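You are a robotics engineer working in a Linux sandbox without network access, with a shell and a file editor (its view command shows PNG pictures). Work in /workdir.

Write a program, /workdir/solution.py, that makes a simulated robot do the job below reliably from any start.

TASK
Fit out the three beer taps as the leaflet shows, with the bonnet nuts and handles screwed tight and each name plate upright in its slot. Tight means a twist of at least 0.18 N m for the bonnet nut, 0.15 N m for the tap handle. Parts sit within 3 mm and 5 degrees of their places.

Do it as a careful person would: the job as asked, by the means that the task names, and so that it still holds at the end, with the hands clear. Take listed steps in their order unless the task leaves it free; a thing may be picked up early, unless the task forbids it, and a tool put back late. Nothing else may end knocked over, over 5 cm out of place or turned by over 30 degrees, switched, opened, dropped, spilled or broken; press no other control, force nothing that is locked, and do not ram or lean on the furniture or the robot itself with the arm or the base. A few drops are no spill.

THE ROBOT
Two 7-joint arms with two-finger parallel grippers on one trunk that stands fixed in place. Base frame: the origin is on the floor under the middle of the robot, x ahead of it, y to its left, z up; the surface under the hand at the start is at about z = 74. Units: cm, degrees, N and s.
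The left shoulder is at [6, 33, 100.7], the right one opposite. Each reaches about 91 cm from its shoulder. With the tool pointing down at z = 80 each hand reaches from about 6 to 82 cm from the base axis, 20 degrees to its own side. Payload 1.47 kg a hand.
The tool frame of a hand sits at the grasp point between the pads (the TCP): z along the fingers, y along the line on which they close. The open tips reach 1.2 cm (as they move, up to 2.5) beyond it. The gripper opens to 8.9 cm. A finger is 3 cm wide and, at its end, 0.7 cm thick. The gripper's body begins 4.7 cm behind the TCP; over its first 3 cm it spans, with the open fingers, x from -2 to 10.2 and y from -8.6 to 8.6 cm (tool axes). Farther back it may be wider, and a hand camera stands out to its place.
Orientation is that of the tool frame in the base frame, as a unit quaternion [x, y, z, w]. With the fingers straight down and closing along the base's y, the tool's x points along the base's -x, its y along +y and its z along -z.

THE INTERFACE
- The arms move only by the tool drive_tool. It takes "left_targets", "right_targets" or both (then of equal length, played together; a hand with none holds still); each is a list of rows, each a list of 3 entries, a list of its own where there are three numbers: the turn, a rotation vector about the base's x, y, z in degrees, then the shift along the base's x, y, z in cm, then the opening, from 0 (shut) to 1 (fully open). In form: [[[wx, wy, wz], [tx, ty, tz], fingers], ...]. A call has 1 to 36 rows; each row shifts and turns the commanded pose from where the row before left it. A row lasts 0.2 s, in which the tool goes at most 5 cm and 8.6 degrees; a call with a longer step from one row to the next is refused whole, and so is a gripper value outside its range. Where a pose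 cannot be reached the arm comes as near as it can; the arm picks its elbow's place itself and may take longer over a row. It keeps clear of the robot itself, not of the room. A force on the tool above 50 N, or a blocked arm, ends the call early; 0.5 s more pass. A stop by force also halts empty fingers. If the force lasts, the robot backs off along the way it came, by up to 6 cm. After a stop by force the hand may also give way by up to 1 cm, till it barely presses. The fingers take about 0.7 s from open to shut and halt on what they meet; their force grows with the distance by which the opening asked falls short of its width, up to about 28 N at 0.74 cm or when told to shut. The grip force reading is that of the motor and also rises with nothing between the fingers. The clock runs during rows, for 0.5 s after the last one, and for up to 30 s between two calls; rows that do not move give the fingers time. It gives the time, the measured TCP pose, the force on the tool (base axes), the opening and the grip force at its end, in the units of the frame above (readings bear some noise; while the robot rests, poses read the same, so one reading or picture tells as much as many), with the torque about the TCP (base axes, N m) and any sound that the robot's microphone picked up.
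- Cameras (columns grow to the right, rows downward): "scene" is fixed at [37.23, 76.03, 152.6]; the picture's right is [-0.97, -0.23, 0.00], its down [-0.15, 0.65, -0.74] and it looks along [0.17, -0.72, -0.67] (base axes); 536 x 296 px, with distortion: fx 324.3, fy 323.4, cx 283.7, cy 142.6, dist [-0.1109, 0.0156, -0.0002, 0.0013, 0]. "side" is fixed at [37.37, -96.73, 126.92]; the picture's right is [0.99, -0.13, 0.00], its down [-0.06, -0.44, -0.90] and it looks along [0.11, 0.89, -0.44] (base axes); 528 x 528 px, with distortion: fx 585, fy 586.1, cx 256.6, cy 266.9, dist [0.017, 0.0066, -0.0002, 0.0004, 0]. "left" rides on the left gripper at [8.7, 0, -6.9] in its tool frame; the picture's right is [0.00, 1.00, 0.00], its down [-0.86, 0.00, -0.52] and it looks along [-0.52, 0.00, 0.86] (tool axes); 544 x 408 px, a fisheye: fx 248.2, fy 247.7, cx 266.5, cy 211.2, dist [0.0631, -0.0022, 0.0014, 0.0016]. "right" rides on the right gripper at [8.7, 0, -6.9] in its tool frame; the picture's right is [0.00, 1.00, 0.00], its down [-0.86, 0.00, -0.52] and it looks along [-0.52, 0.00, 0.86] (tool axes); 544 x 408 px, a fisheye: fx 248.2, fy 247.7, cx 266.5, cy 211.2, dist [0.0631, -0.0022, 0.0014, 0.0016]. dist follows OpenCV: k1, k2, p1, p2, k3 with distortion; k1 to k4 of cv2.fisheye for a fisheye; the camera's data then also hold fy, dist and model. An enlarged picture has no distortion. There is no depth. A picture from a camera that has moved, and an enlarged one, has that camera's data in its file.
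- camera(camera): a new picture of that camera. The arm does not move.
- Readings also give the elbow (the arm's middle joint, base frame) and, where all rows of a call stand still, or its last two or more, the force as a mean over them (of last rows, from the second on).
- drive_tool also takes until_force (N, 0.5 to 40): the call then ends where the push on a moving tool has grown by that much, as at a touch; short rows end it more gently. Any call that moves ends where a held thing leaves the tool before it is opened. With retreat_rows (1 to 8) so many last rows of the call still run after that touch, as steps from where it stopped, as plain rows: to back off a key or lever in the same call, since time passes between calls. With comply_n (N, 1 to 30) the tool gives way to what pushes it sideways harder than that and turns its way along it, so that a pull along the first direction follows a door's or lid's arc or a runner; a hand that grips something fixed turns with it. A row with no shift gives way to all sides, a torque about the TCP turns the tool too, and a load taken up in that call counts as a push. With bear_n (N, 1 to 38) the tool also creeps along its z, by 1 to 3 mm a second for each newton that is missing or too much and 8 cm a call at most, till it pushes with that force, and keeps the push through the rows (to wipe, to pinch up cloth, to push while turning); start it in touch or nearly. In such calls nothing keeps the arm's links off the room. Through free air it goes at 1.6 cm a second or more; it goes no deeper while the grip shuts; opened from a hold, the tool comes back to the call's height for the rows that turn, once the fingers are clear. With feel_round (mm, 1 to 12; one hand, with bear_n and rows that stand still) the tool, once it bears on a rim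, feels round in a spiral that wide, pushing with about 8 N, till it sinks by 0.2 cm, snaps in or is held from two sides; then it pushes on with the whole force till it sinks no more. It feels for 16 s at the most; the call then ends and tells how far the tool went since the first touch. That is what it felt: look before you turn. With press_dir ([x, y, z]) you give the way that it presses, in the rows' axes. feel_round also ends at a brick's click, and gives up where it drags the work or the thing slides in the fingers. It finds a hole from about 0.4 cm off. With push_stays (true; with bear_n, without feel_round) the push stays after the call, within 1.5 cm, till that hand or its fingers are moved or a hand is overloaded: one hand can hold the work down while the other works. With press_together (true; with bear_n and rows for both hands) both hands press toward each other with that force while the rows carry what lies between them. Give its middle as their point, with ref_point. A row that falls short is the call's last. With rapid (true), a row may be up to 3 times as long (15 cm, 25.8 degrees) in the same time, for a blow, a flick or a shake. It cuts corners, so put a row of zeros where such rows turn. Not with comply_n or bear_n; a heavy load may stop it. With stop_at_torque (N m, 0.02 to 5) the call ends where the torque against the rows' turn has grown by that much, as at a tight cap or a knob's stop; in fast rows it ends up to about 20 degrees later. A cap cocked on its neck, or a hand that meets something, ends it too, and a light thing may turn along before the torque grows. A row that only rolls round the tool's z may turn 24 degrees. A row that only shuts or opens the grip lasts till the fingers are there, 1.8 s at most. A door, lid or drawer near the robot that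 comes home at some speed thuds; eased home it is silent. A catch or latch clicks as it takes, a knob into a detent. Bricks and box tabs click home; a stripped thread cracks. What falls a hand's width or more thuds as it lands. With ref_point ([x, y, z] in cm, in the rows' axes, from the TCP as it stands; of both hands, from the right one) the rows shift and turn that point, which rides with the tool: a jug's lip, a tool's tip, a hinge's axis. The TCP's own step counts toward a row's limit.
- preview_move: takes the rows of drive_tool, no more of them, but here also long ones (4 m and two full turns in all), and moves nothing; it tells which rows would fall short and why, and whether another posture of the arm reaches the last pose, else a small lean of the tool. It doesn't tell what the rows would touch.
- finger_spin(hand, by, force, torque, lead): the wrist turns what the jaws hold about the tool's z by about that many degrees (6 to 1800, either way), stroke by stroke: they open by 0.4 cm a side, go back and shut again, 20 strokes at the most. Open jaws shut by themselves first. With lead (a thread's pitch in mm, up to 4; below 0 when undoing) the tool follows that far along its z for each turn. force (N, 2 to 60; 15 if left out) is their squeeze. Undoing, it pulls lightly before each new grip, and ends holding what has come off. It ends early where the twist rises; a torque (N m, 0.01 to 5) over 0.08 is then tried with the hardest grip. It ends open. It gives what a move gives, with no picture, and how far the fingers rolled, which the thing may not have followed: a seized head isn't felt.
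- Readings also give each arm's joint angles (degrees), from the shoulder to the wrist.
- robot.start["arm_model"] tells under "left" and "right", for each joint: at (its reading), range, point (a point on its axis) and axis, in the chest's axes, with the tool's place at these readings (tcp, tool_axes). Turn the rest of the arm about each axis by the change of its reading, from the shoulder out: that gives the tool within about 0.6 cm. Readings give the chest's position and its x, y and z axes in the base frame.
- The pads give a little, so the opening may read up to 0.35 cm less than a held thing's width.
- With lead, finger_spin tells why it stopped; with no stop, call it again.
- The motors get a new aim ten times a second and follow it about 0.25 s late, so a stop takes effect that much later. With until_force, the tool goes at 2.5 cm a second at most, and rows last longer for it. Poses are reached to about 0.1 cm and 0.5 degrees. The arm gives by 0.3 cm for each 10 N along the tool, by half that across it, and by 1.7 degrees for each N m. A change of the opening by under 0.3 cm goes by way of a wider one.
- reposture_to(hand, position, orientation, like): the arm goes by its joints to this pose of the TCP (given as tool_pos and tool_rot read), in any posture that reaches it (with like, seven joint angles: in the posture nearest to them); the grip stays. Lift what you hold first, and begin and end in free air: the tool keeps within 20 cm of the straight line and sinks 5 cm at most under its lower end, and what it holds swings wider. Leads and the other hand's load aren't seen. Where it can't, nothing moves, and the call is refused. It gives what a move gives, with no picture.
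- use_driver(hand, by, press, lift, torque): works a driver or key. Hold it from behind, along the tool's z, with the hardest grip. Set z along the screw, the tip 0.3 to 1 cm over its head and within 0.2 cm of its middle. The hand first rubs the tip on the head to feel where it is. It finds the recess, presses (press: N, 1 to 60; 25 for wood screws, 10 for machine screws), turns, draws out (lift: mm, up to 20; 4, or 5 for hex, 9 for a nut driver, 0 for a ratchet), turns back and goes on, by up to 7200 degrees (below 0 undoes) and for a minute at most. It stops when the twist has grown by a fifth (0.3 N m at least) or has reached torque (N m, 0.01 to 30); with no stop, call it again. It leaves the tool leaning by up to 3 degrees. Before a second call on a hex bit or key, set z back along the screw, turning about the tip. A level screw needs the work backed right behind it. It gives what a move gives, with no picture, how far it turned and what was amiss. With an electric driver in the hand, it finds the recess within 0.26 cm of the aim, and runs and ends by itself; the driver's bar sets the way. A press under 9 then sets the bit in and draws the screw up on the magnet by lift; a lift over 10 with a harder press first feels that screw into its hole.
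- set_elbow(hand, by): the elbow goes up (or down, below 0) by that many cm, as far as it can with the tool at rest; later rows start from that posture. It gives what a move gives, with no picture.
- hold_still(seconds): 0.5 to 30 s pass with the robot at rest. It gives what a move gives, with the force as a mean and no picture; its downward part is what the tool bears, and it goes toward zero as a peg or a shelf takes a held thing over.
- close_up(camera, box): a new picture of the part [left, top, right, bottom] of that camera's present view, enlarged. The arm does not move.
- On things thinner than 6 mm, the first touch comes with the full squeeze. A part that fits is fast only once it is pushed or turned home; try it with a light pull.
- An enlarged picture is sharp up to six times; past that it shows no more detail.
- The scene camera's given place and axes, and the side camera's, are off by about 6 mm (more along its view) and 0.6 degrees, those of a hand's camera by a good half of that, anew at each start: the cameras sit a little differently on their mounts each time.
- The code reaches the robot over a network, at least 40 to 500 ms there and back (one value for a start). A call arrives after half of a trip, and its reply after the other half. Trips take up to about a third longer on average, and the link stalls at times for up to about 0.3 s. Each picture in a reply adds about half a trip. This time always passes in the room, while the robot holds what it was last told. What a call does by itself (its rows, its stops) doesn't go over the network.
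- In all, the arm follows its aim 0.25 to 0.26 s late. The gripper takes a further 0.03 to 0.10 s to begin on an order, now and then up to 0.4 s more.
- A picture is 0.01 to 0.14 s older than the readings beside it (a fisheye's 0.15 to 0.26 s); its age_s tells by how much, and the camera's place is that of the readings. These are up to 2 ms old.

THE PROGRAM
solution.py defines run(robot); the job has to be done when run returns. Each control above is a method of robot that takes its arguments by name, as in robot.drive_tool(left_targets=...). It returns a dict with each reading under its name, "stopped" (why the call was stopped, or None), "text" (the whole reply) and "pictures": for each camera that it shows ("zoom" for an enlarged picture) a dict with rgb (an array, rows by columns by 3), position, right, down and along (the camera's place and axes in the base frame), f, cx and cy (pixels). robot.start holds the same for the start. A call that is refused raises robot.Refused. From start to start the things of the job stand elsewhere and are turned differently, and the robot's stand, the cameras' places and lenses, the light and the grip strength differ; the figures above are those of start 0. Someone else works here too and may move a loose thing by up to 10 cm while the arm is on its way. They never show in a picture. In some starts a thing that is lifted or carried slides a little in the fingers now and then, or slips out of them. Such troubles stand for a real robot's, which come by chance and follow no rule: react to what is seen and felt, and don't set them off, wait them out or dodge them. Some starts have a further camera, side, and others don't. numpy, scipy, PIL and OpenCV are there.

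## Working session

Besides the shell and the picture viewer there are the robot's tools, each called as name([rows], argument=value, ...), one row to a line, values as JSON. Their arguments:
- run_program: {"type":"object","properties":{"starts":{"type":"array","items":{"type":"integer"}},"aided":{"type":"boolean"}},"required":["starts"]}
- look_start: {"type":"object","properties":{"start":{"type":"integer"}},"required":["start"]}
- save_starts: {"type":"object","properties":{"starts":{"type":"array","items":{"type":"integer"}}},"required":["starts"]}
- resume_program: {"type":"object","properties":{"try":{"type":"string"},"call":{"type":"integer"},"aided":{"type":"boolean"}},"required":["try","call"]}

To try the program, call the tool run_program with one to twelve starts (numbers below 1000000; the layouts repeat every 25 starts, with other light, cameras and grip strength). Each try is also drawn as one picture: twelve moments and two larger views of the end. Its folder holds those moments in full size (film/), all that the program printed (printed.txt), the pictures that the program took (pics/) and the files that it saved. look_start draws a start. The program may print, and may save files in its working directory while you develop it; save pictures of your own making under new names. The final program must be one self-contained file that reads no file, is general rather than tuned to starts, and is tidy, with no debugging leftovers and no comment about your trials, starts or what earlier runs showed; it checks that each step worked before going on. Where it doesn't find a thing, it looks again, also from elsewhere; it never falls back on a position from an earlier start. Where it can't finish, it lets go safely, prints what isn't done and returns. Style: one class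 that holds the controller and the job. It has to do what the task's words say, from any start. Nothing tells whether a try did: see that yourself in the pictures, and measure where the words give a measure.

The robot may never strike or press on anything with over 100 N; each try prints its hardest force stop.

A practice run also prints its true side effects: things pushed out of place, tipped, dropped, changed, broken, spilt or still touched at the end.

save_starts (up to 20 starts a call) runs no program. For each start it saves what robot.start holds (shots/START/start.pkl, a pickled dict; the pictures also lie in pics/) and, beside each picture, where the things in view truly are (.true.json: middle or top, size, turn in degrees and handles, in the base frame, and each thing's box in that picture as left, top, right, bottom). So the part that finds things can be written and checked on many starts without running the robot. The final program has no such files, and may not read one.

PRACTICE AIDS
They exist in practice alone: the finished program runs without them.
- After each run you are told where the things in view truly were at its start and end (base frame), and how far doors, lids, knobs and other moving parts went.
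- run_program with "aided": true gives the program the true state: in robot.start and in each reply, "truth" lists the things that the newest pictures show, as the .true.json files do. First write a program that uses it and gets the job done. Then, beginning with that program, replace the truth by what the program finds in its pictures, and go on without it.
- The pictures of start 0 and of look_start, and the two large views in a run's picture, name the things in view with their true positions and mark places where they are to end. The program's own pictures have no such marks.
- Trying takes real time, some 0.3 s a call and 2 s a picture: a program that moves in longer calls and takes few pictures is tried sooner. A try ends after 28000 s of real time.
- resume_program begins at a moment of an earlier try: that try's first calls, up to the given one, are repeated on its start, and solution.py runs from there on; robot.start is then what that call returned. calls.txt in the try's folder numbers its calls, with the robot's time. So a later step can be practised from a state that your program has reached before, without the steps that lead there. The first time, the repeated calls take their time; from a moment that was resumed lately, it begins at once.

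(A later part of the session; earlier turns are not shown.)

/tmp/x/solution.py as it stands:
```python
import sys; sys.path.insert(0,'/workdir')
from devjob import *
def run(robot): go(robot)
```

View /workdir/m.png

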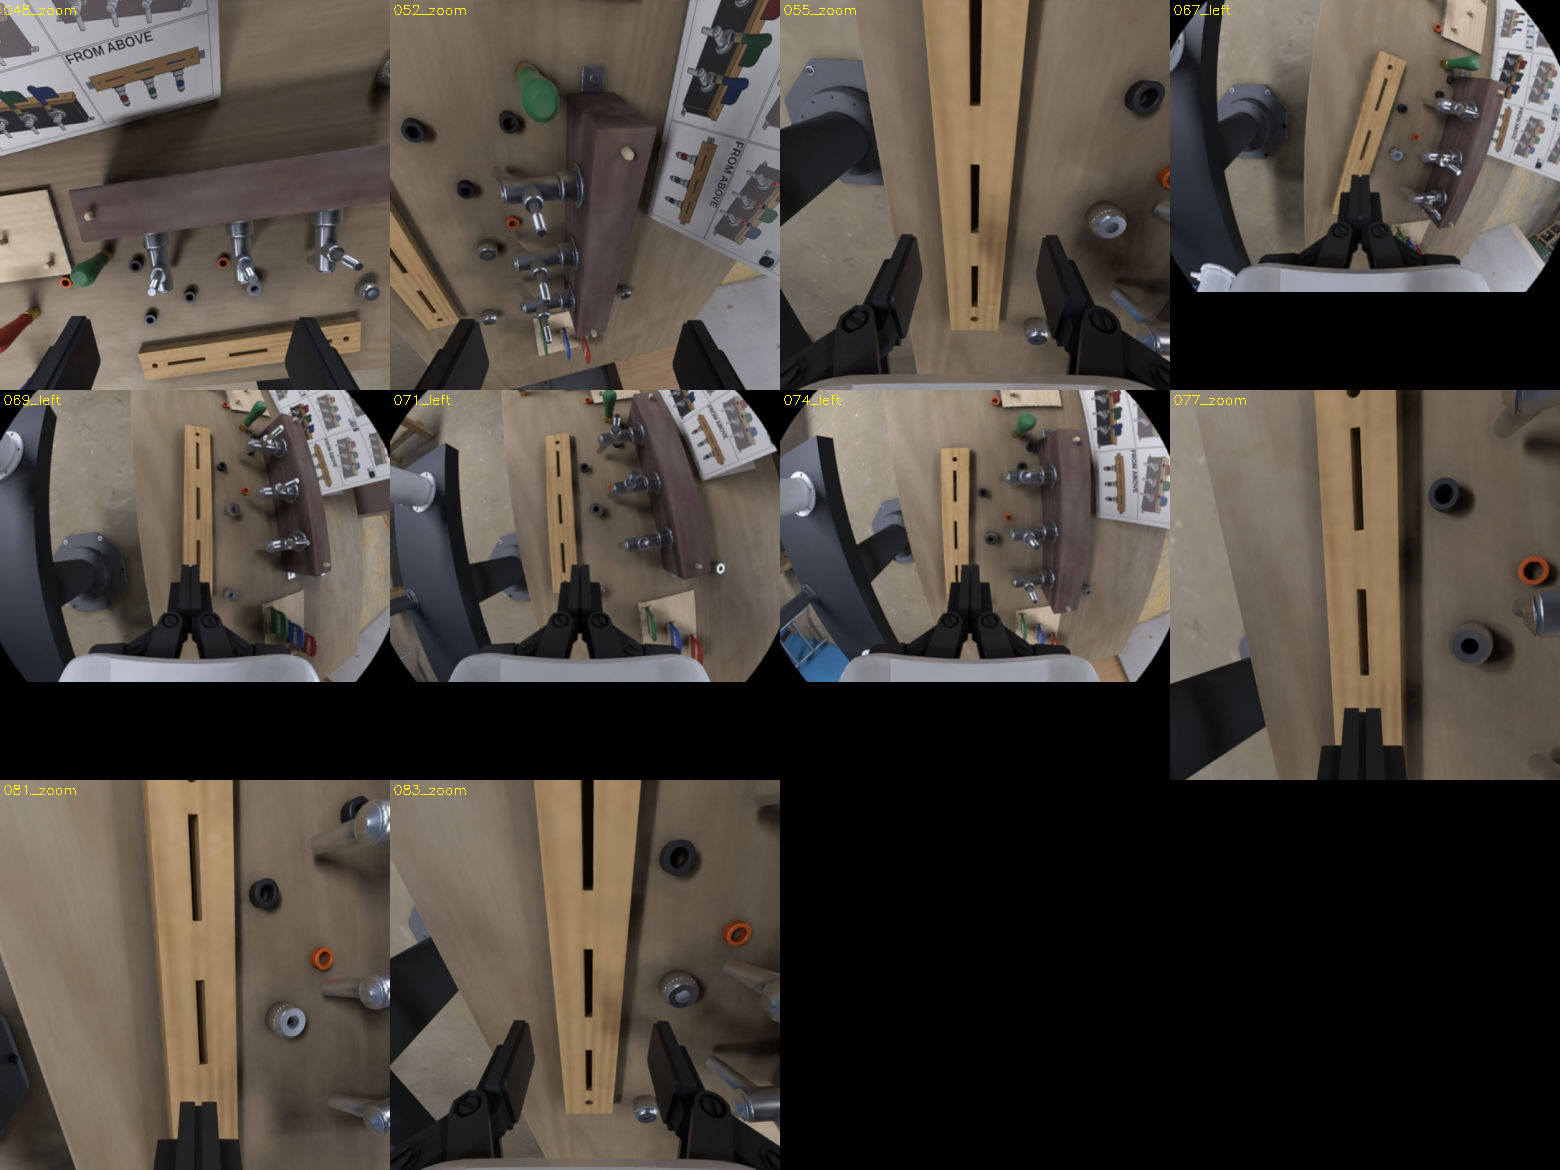

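View /workdir/za.png

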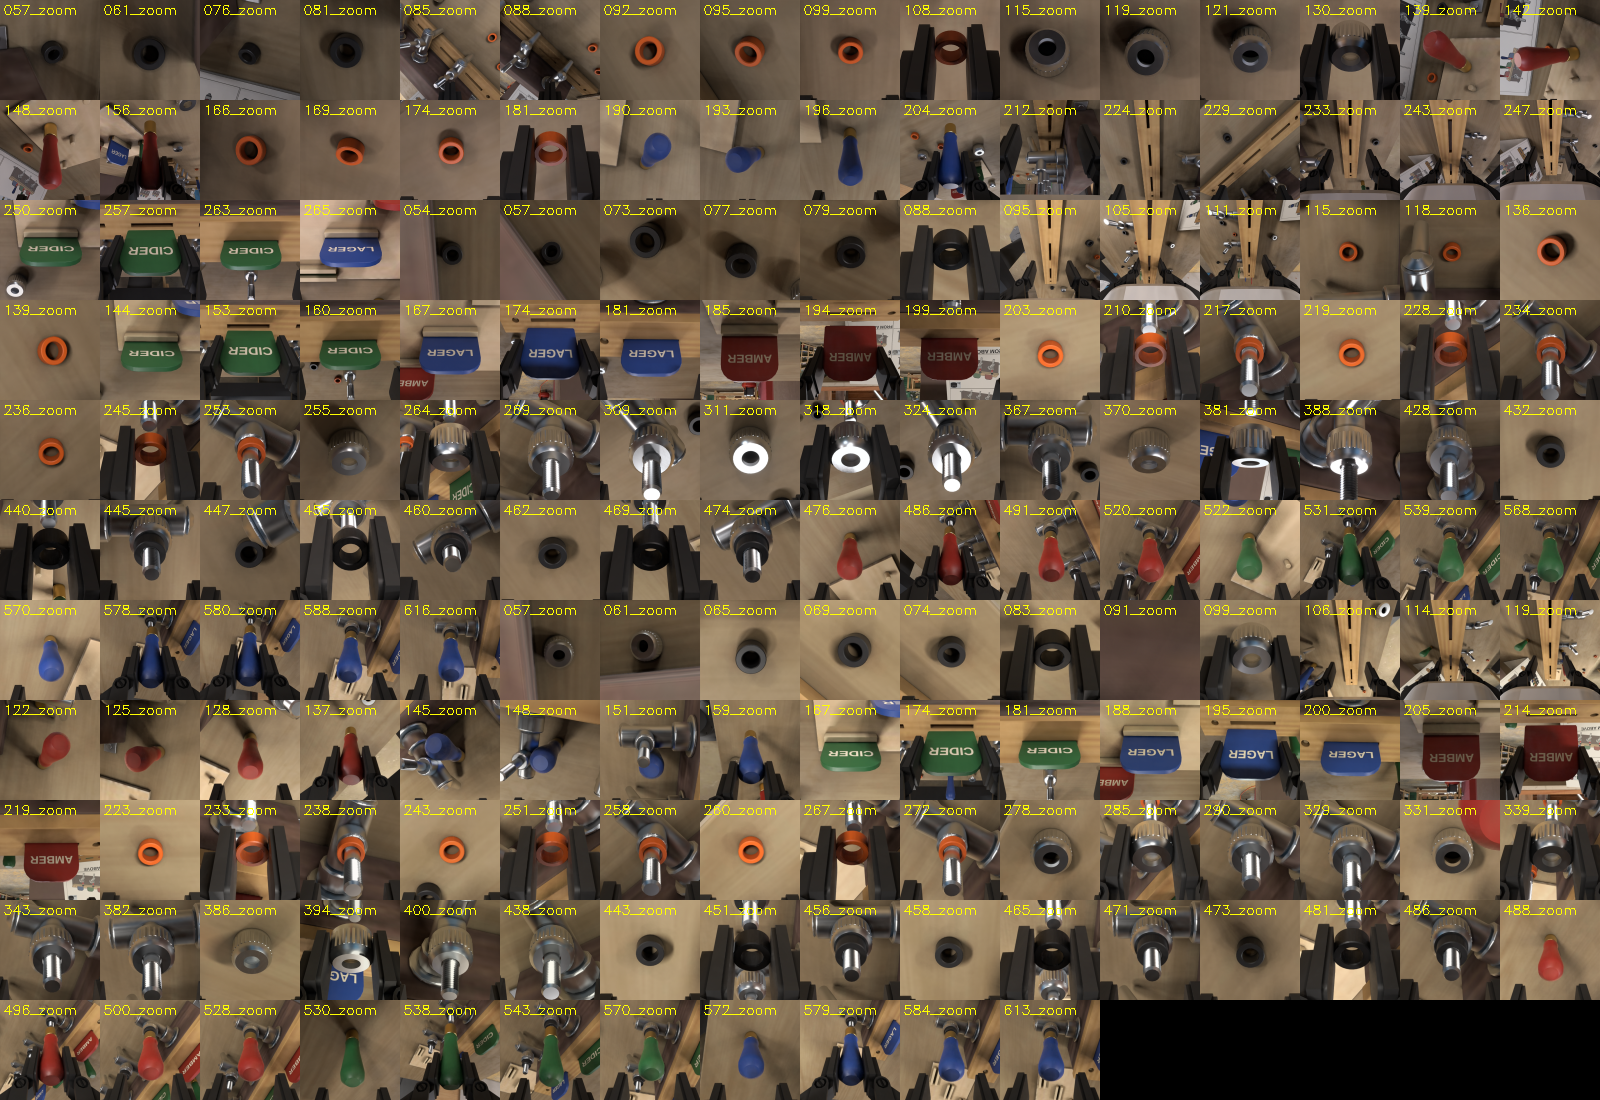

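View /workdir/zb.png

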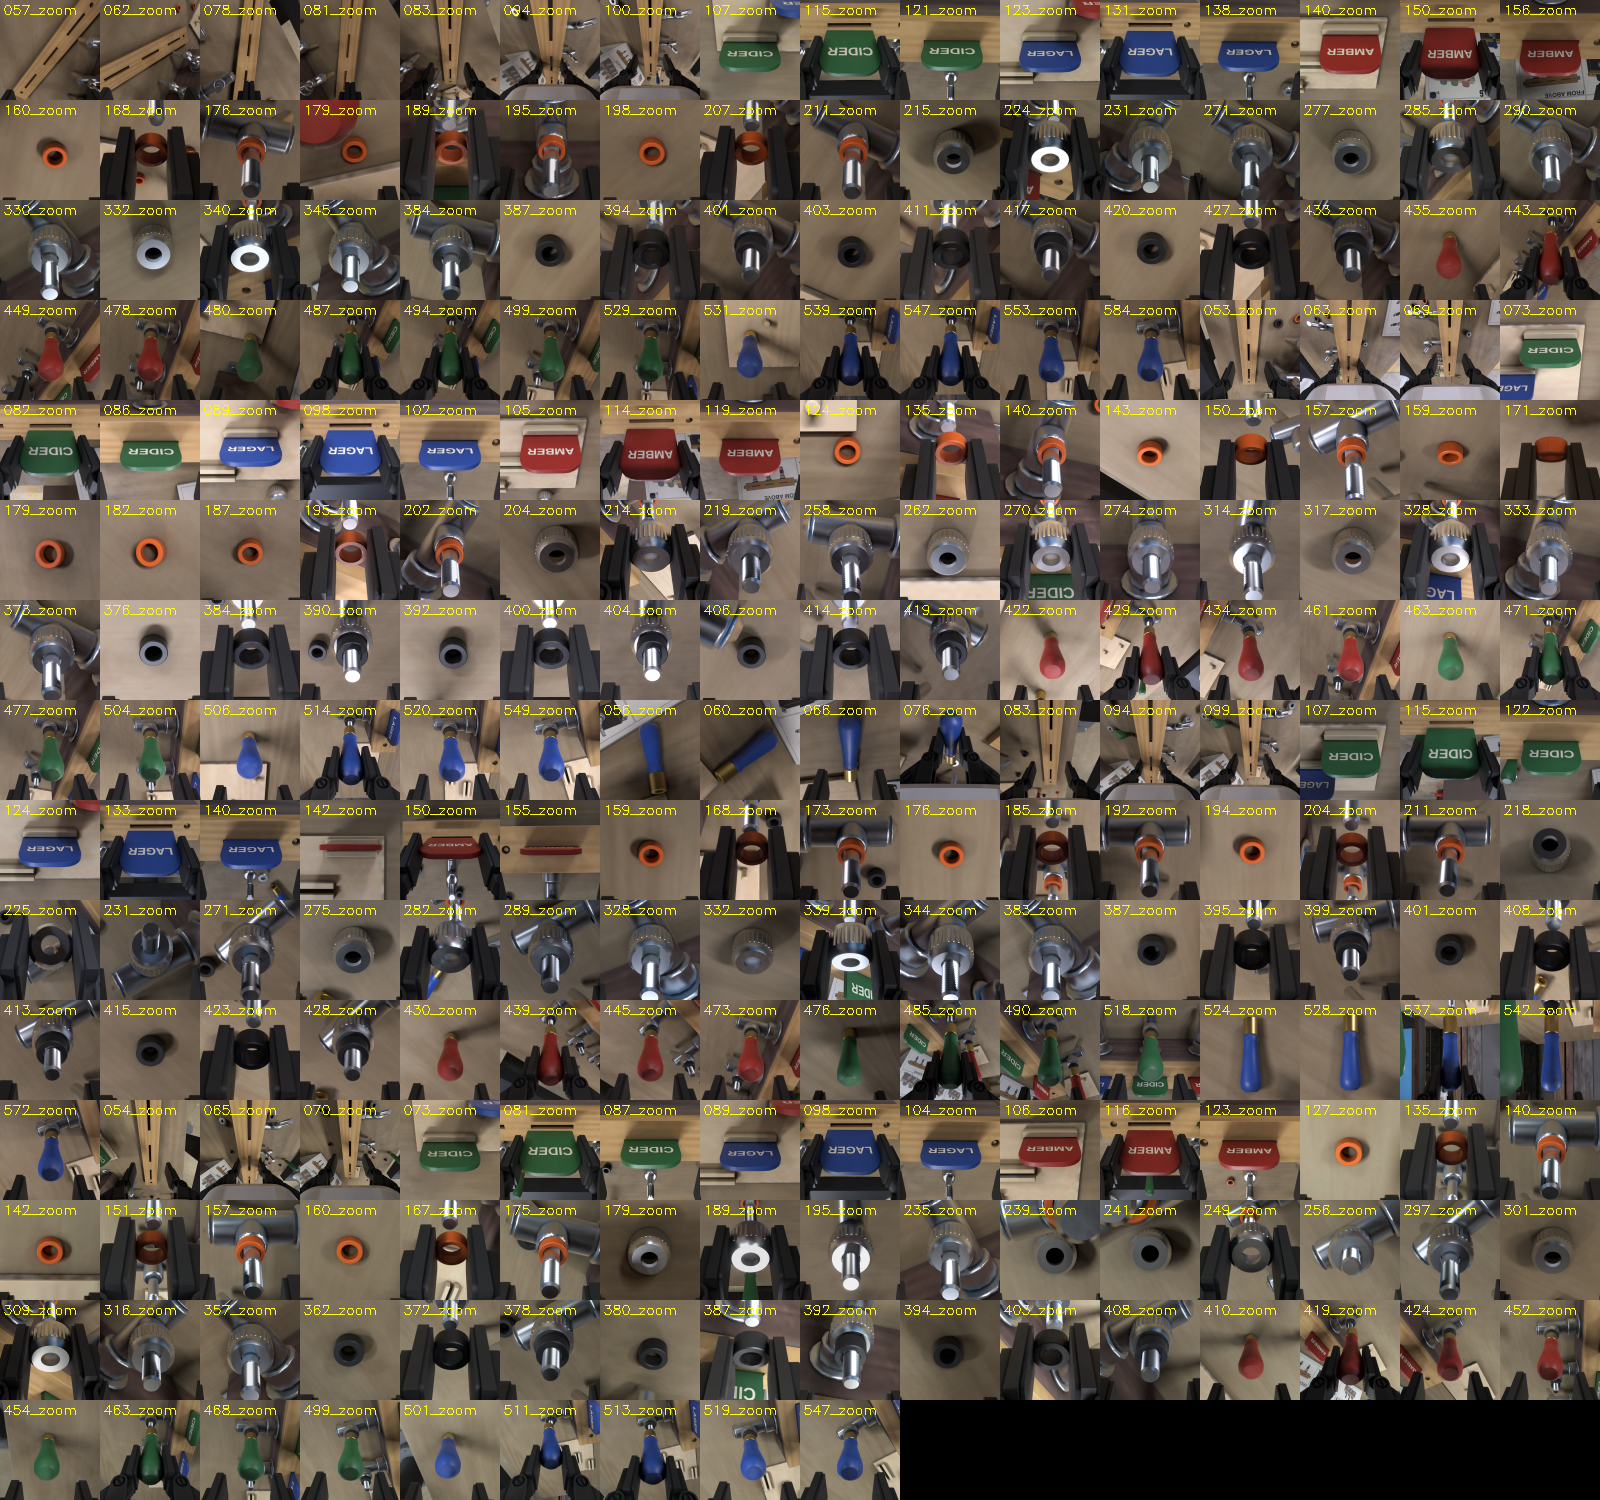

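```bash
cd /workdir && cmp solution.py runs/041_start198/solution.py && echo "solution.py is the file that ran" && sed -n 1,22p solution.py && echo ---- && grep -n "#" solution.py | cut -c1-150 && echo ---- && grep -n -i "trial\b\|debug\|todo\|earlier run\|start [0-9]\|truth\|open(\|np.load\|imread\|imwrite" solution.py | cut -c1-140; grep -n "^class \|^def \|^import\|^from" solution.py
```

```text
solution.py is the file that ran
"""Fit out three beer taps: rail, name plates, ball washers, bonnet nuts, collars and handles.

Lengths are in cm, angles in degrees, and poses are 4 x 4 matrices in the base frame.
"""
import contextlib
import itertools
import math
from collections import namedtuple
from types import SimpleNamespace

import cv2
import numpy as np
from scipy.ndimage import gaussian_filter1d
from scipy.spatial.transform import Rotation

HANDS = ("left", "right")
SIDE = {"left": 1, "right": -1}
X, Y, Z = IDENTITY = np.eye(3)
FULL_OPENING = 8.88
MOUNT = np.array([8.68, 0.0, -7.0])
LENS_AXES = np.array([[0.0, 1.0, 0.0], [-0.856, 0.0, -0.517], [-0.517, 0.0, 0.856]])
# The wrist lies behind the TCP and beside the tool's axis, needs so much room, and gets so far from the shoulder.
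----
22:# The wrist lies behind the TCP and beside the tool's axis, needs so much room, and gets so far from the shoulder.
29:# The block's frame has its origin on the table under its middle; the taps point along -x.
43:# Half sizes of the flat parts, and radius and height along the profile of the turned ones.
52:# The turns in which a part can rest: upright, lying, and those that only lead to upright by way of lying.
56:# For each kind of part: its width between the pads, the height on it at which they hold and the least that they may
57:# reach, the radius of a close look, the point to watch while it is held, the share of its edges that a picture has to
58:# bear out while it is loose and once it is seated, where its foot is put, and the push for that.
68:# For each thread: the TCP's height over the foot while turning, the pitch, the turns to the seat, and the twist asked.
71:# The squeeze and the twist over and above that, for one try after the other: a weak grip slips before the higher ones.
74:# A way to get at a part: the hand, the tool's pose at the part, and the tool's shift or the part's poses that follow.
81:# Camera stations of the left hand (the right one's are mirrored): eye, target and the turn of the hand to prefer.
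84:# The same in the block's frame.
89:# Against the table top: hue, its spread, least and most strength, least and most brightness.
131:    # ------------------------------------------------------------------ geometry
177:    # ------------------------------------------------------------------ the arms
248:    # ------------------------------------------------------------------ moving
304:    # ------------------------------------------------------------------ cameras
356:    # ------------------------------------------------------------------ shapes
420:    # ------------------------------------------------------------------ maps of the table
631:    # ------------------------------------------------------------------ measuring by edges
807:    # ------------------------------------------------------------------ routes
1002:    # ------------------------------------------------------------------ looking
1110:                # Both ends are alike, so the one toward the robot is taken for the top.
1329:    # ------------------------------------------------------------------ choosing a grasp
1525:    # ------------------------------------------------------------------ taking and putting
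1698:    # ------------------------------------------------------------------ parts that are hemmed in
1909:    # ------------------------------------------------------------------ screwing
1996:    # ------------------------------------------------------------------ the job
----
728:        def misses(trial):
729:            pose = place(trial)
5:import contextlib
6:import itertools
7:import math
8:from collections import namedtuple
9:from types import SimpleNamespace
11:import cv2
12:import numpy as np
13:from scipy.ndimage import gaussian_filter1d
14:from scipy.spatial.transform import Rotation
99:class TapFitter:
2138:def run(robot):
```

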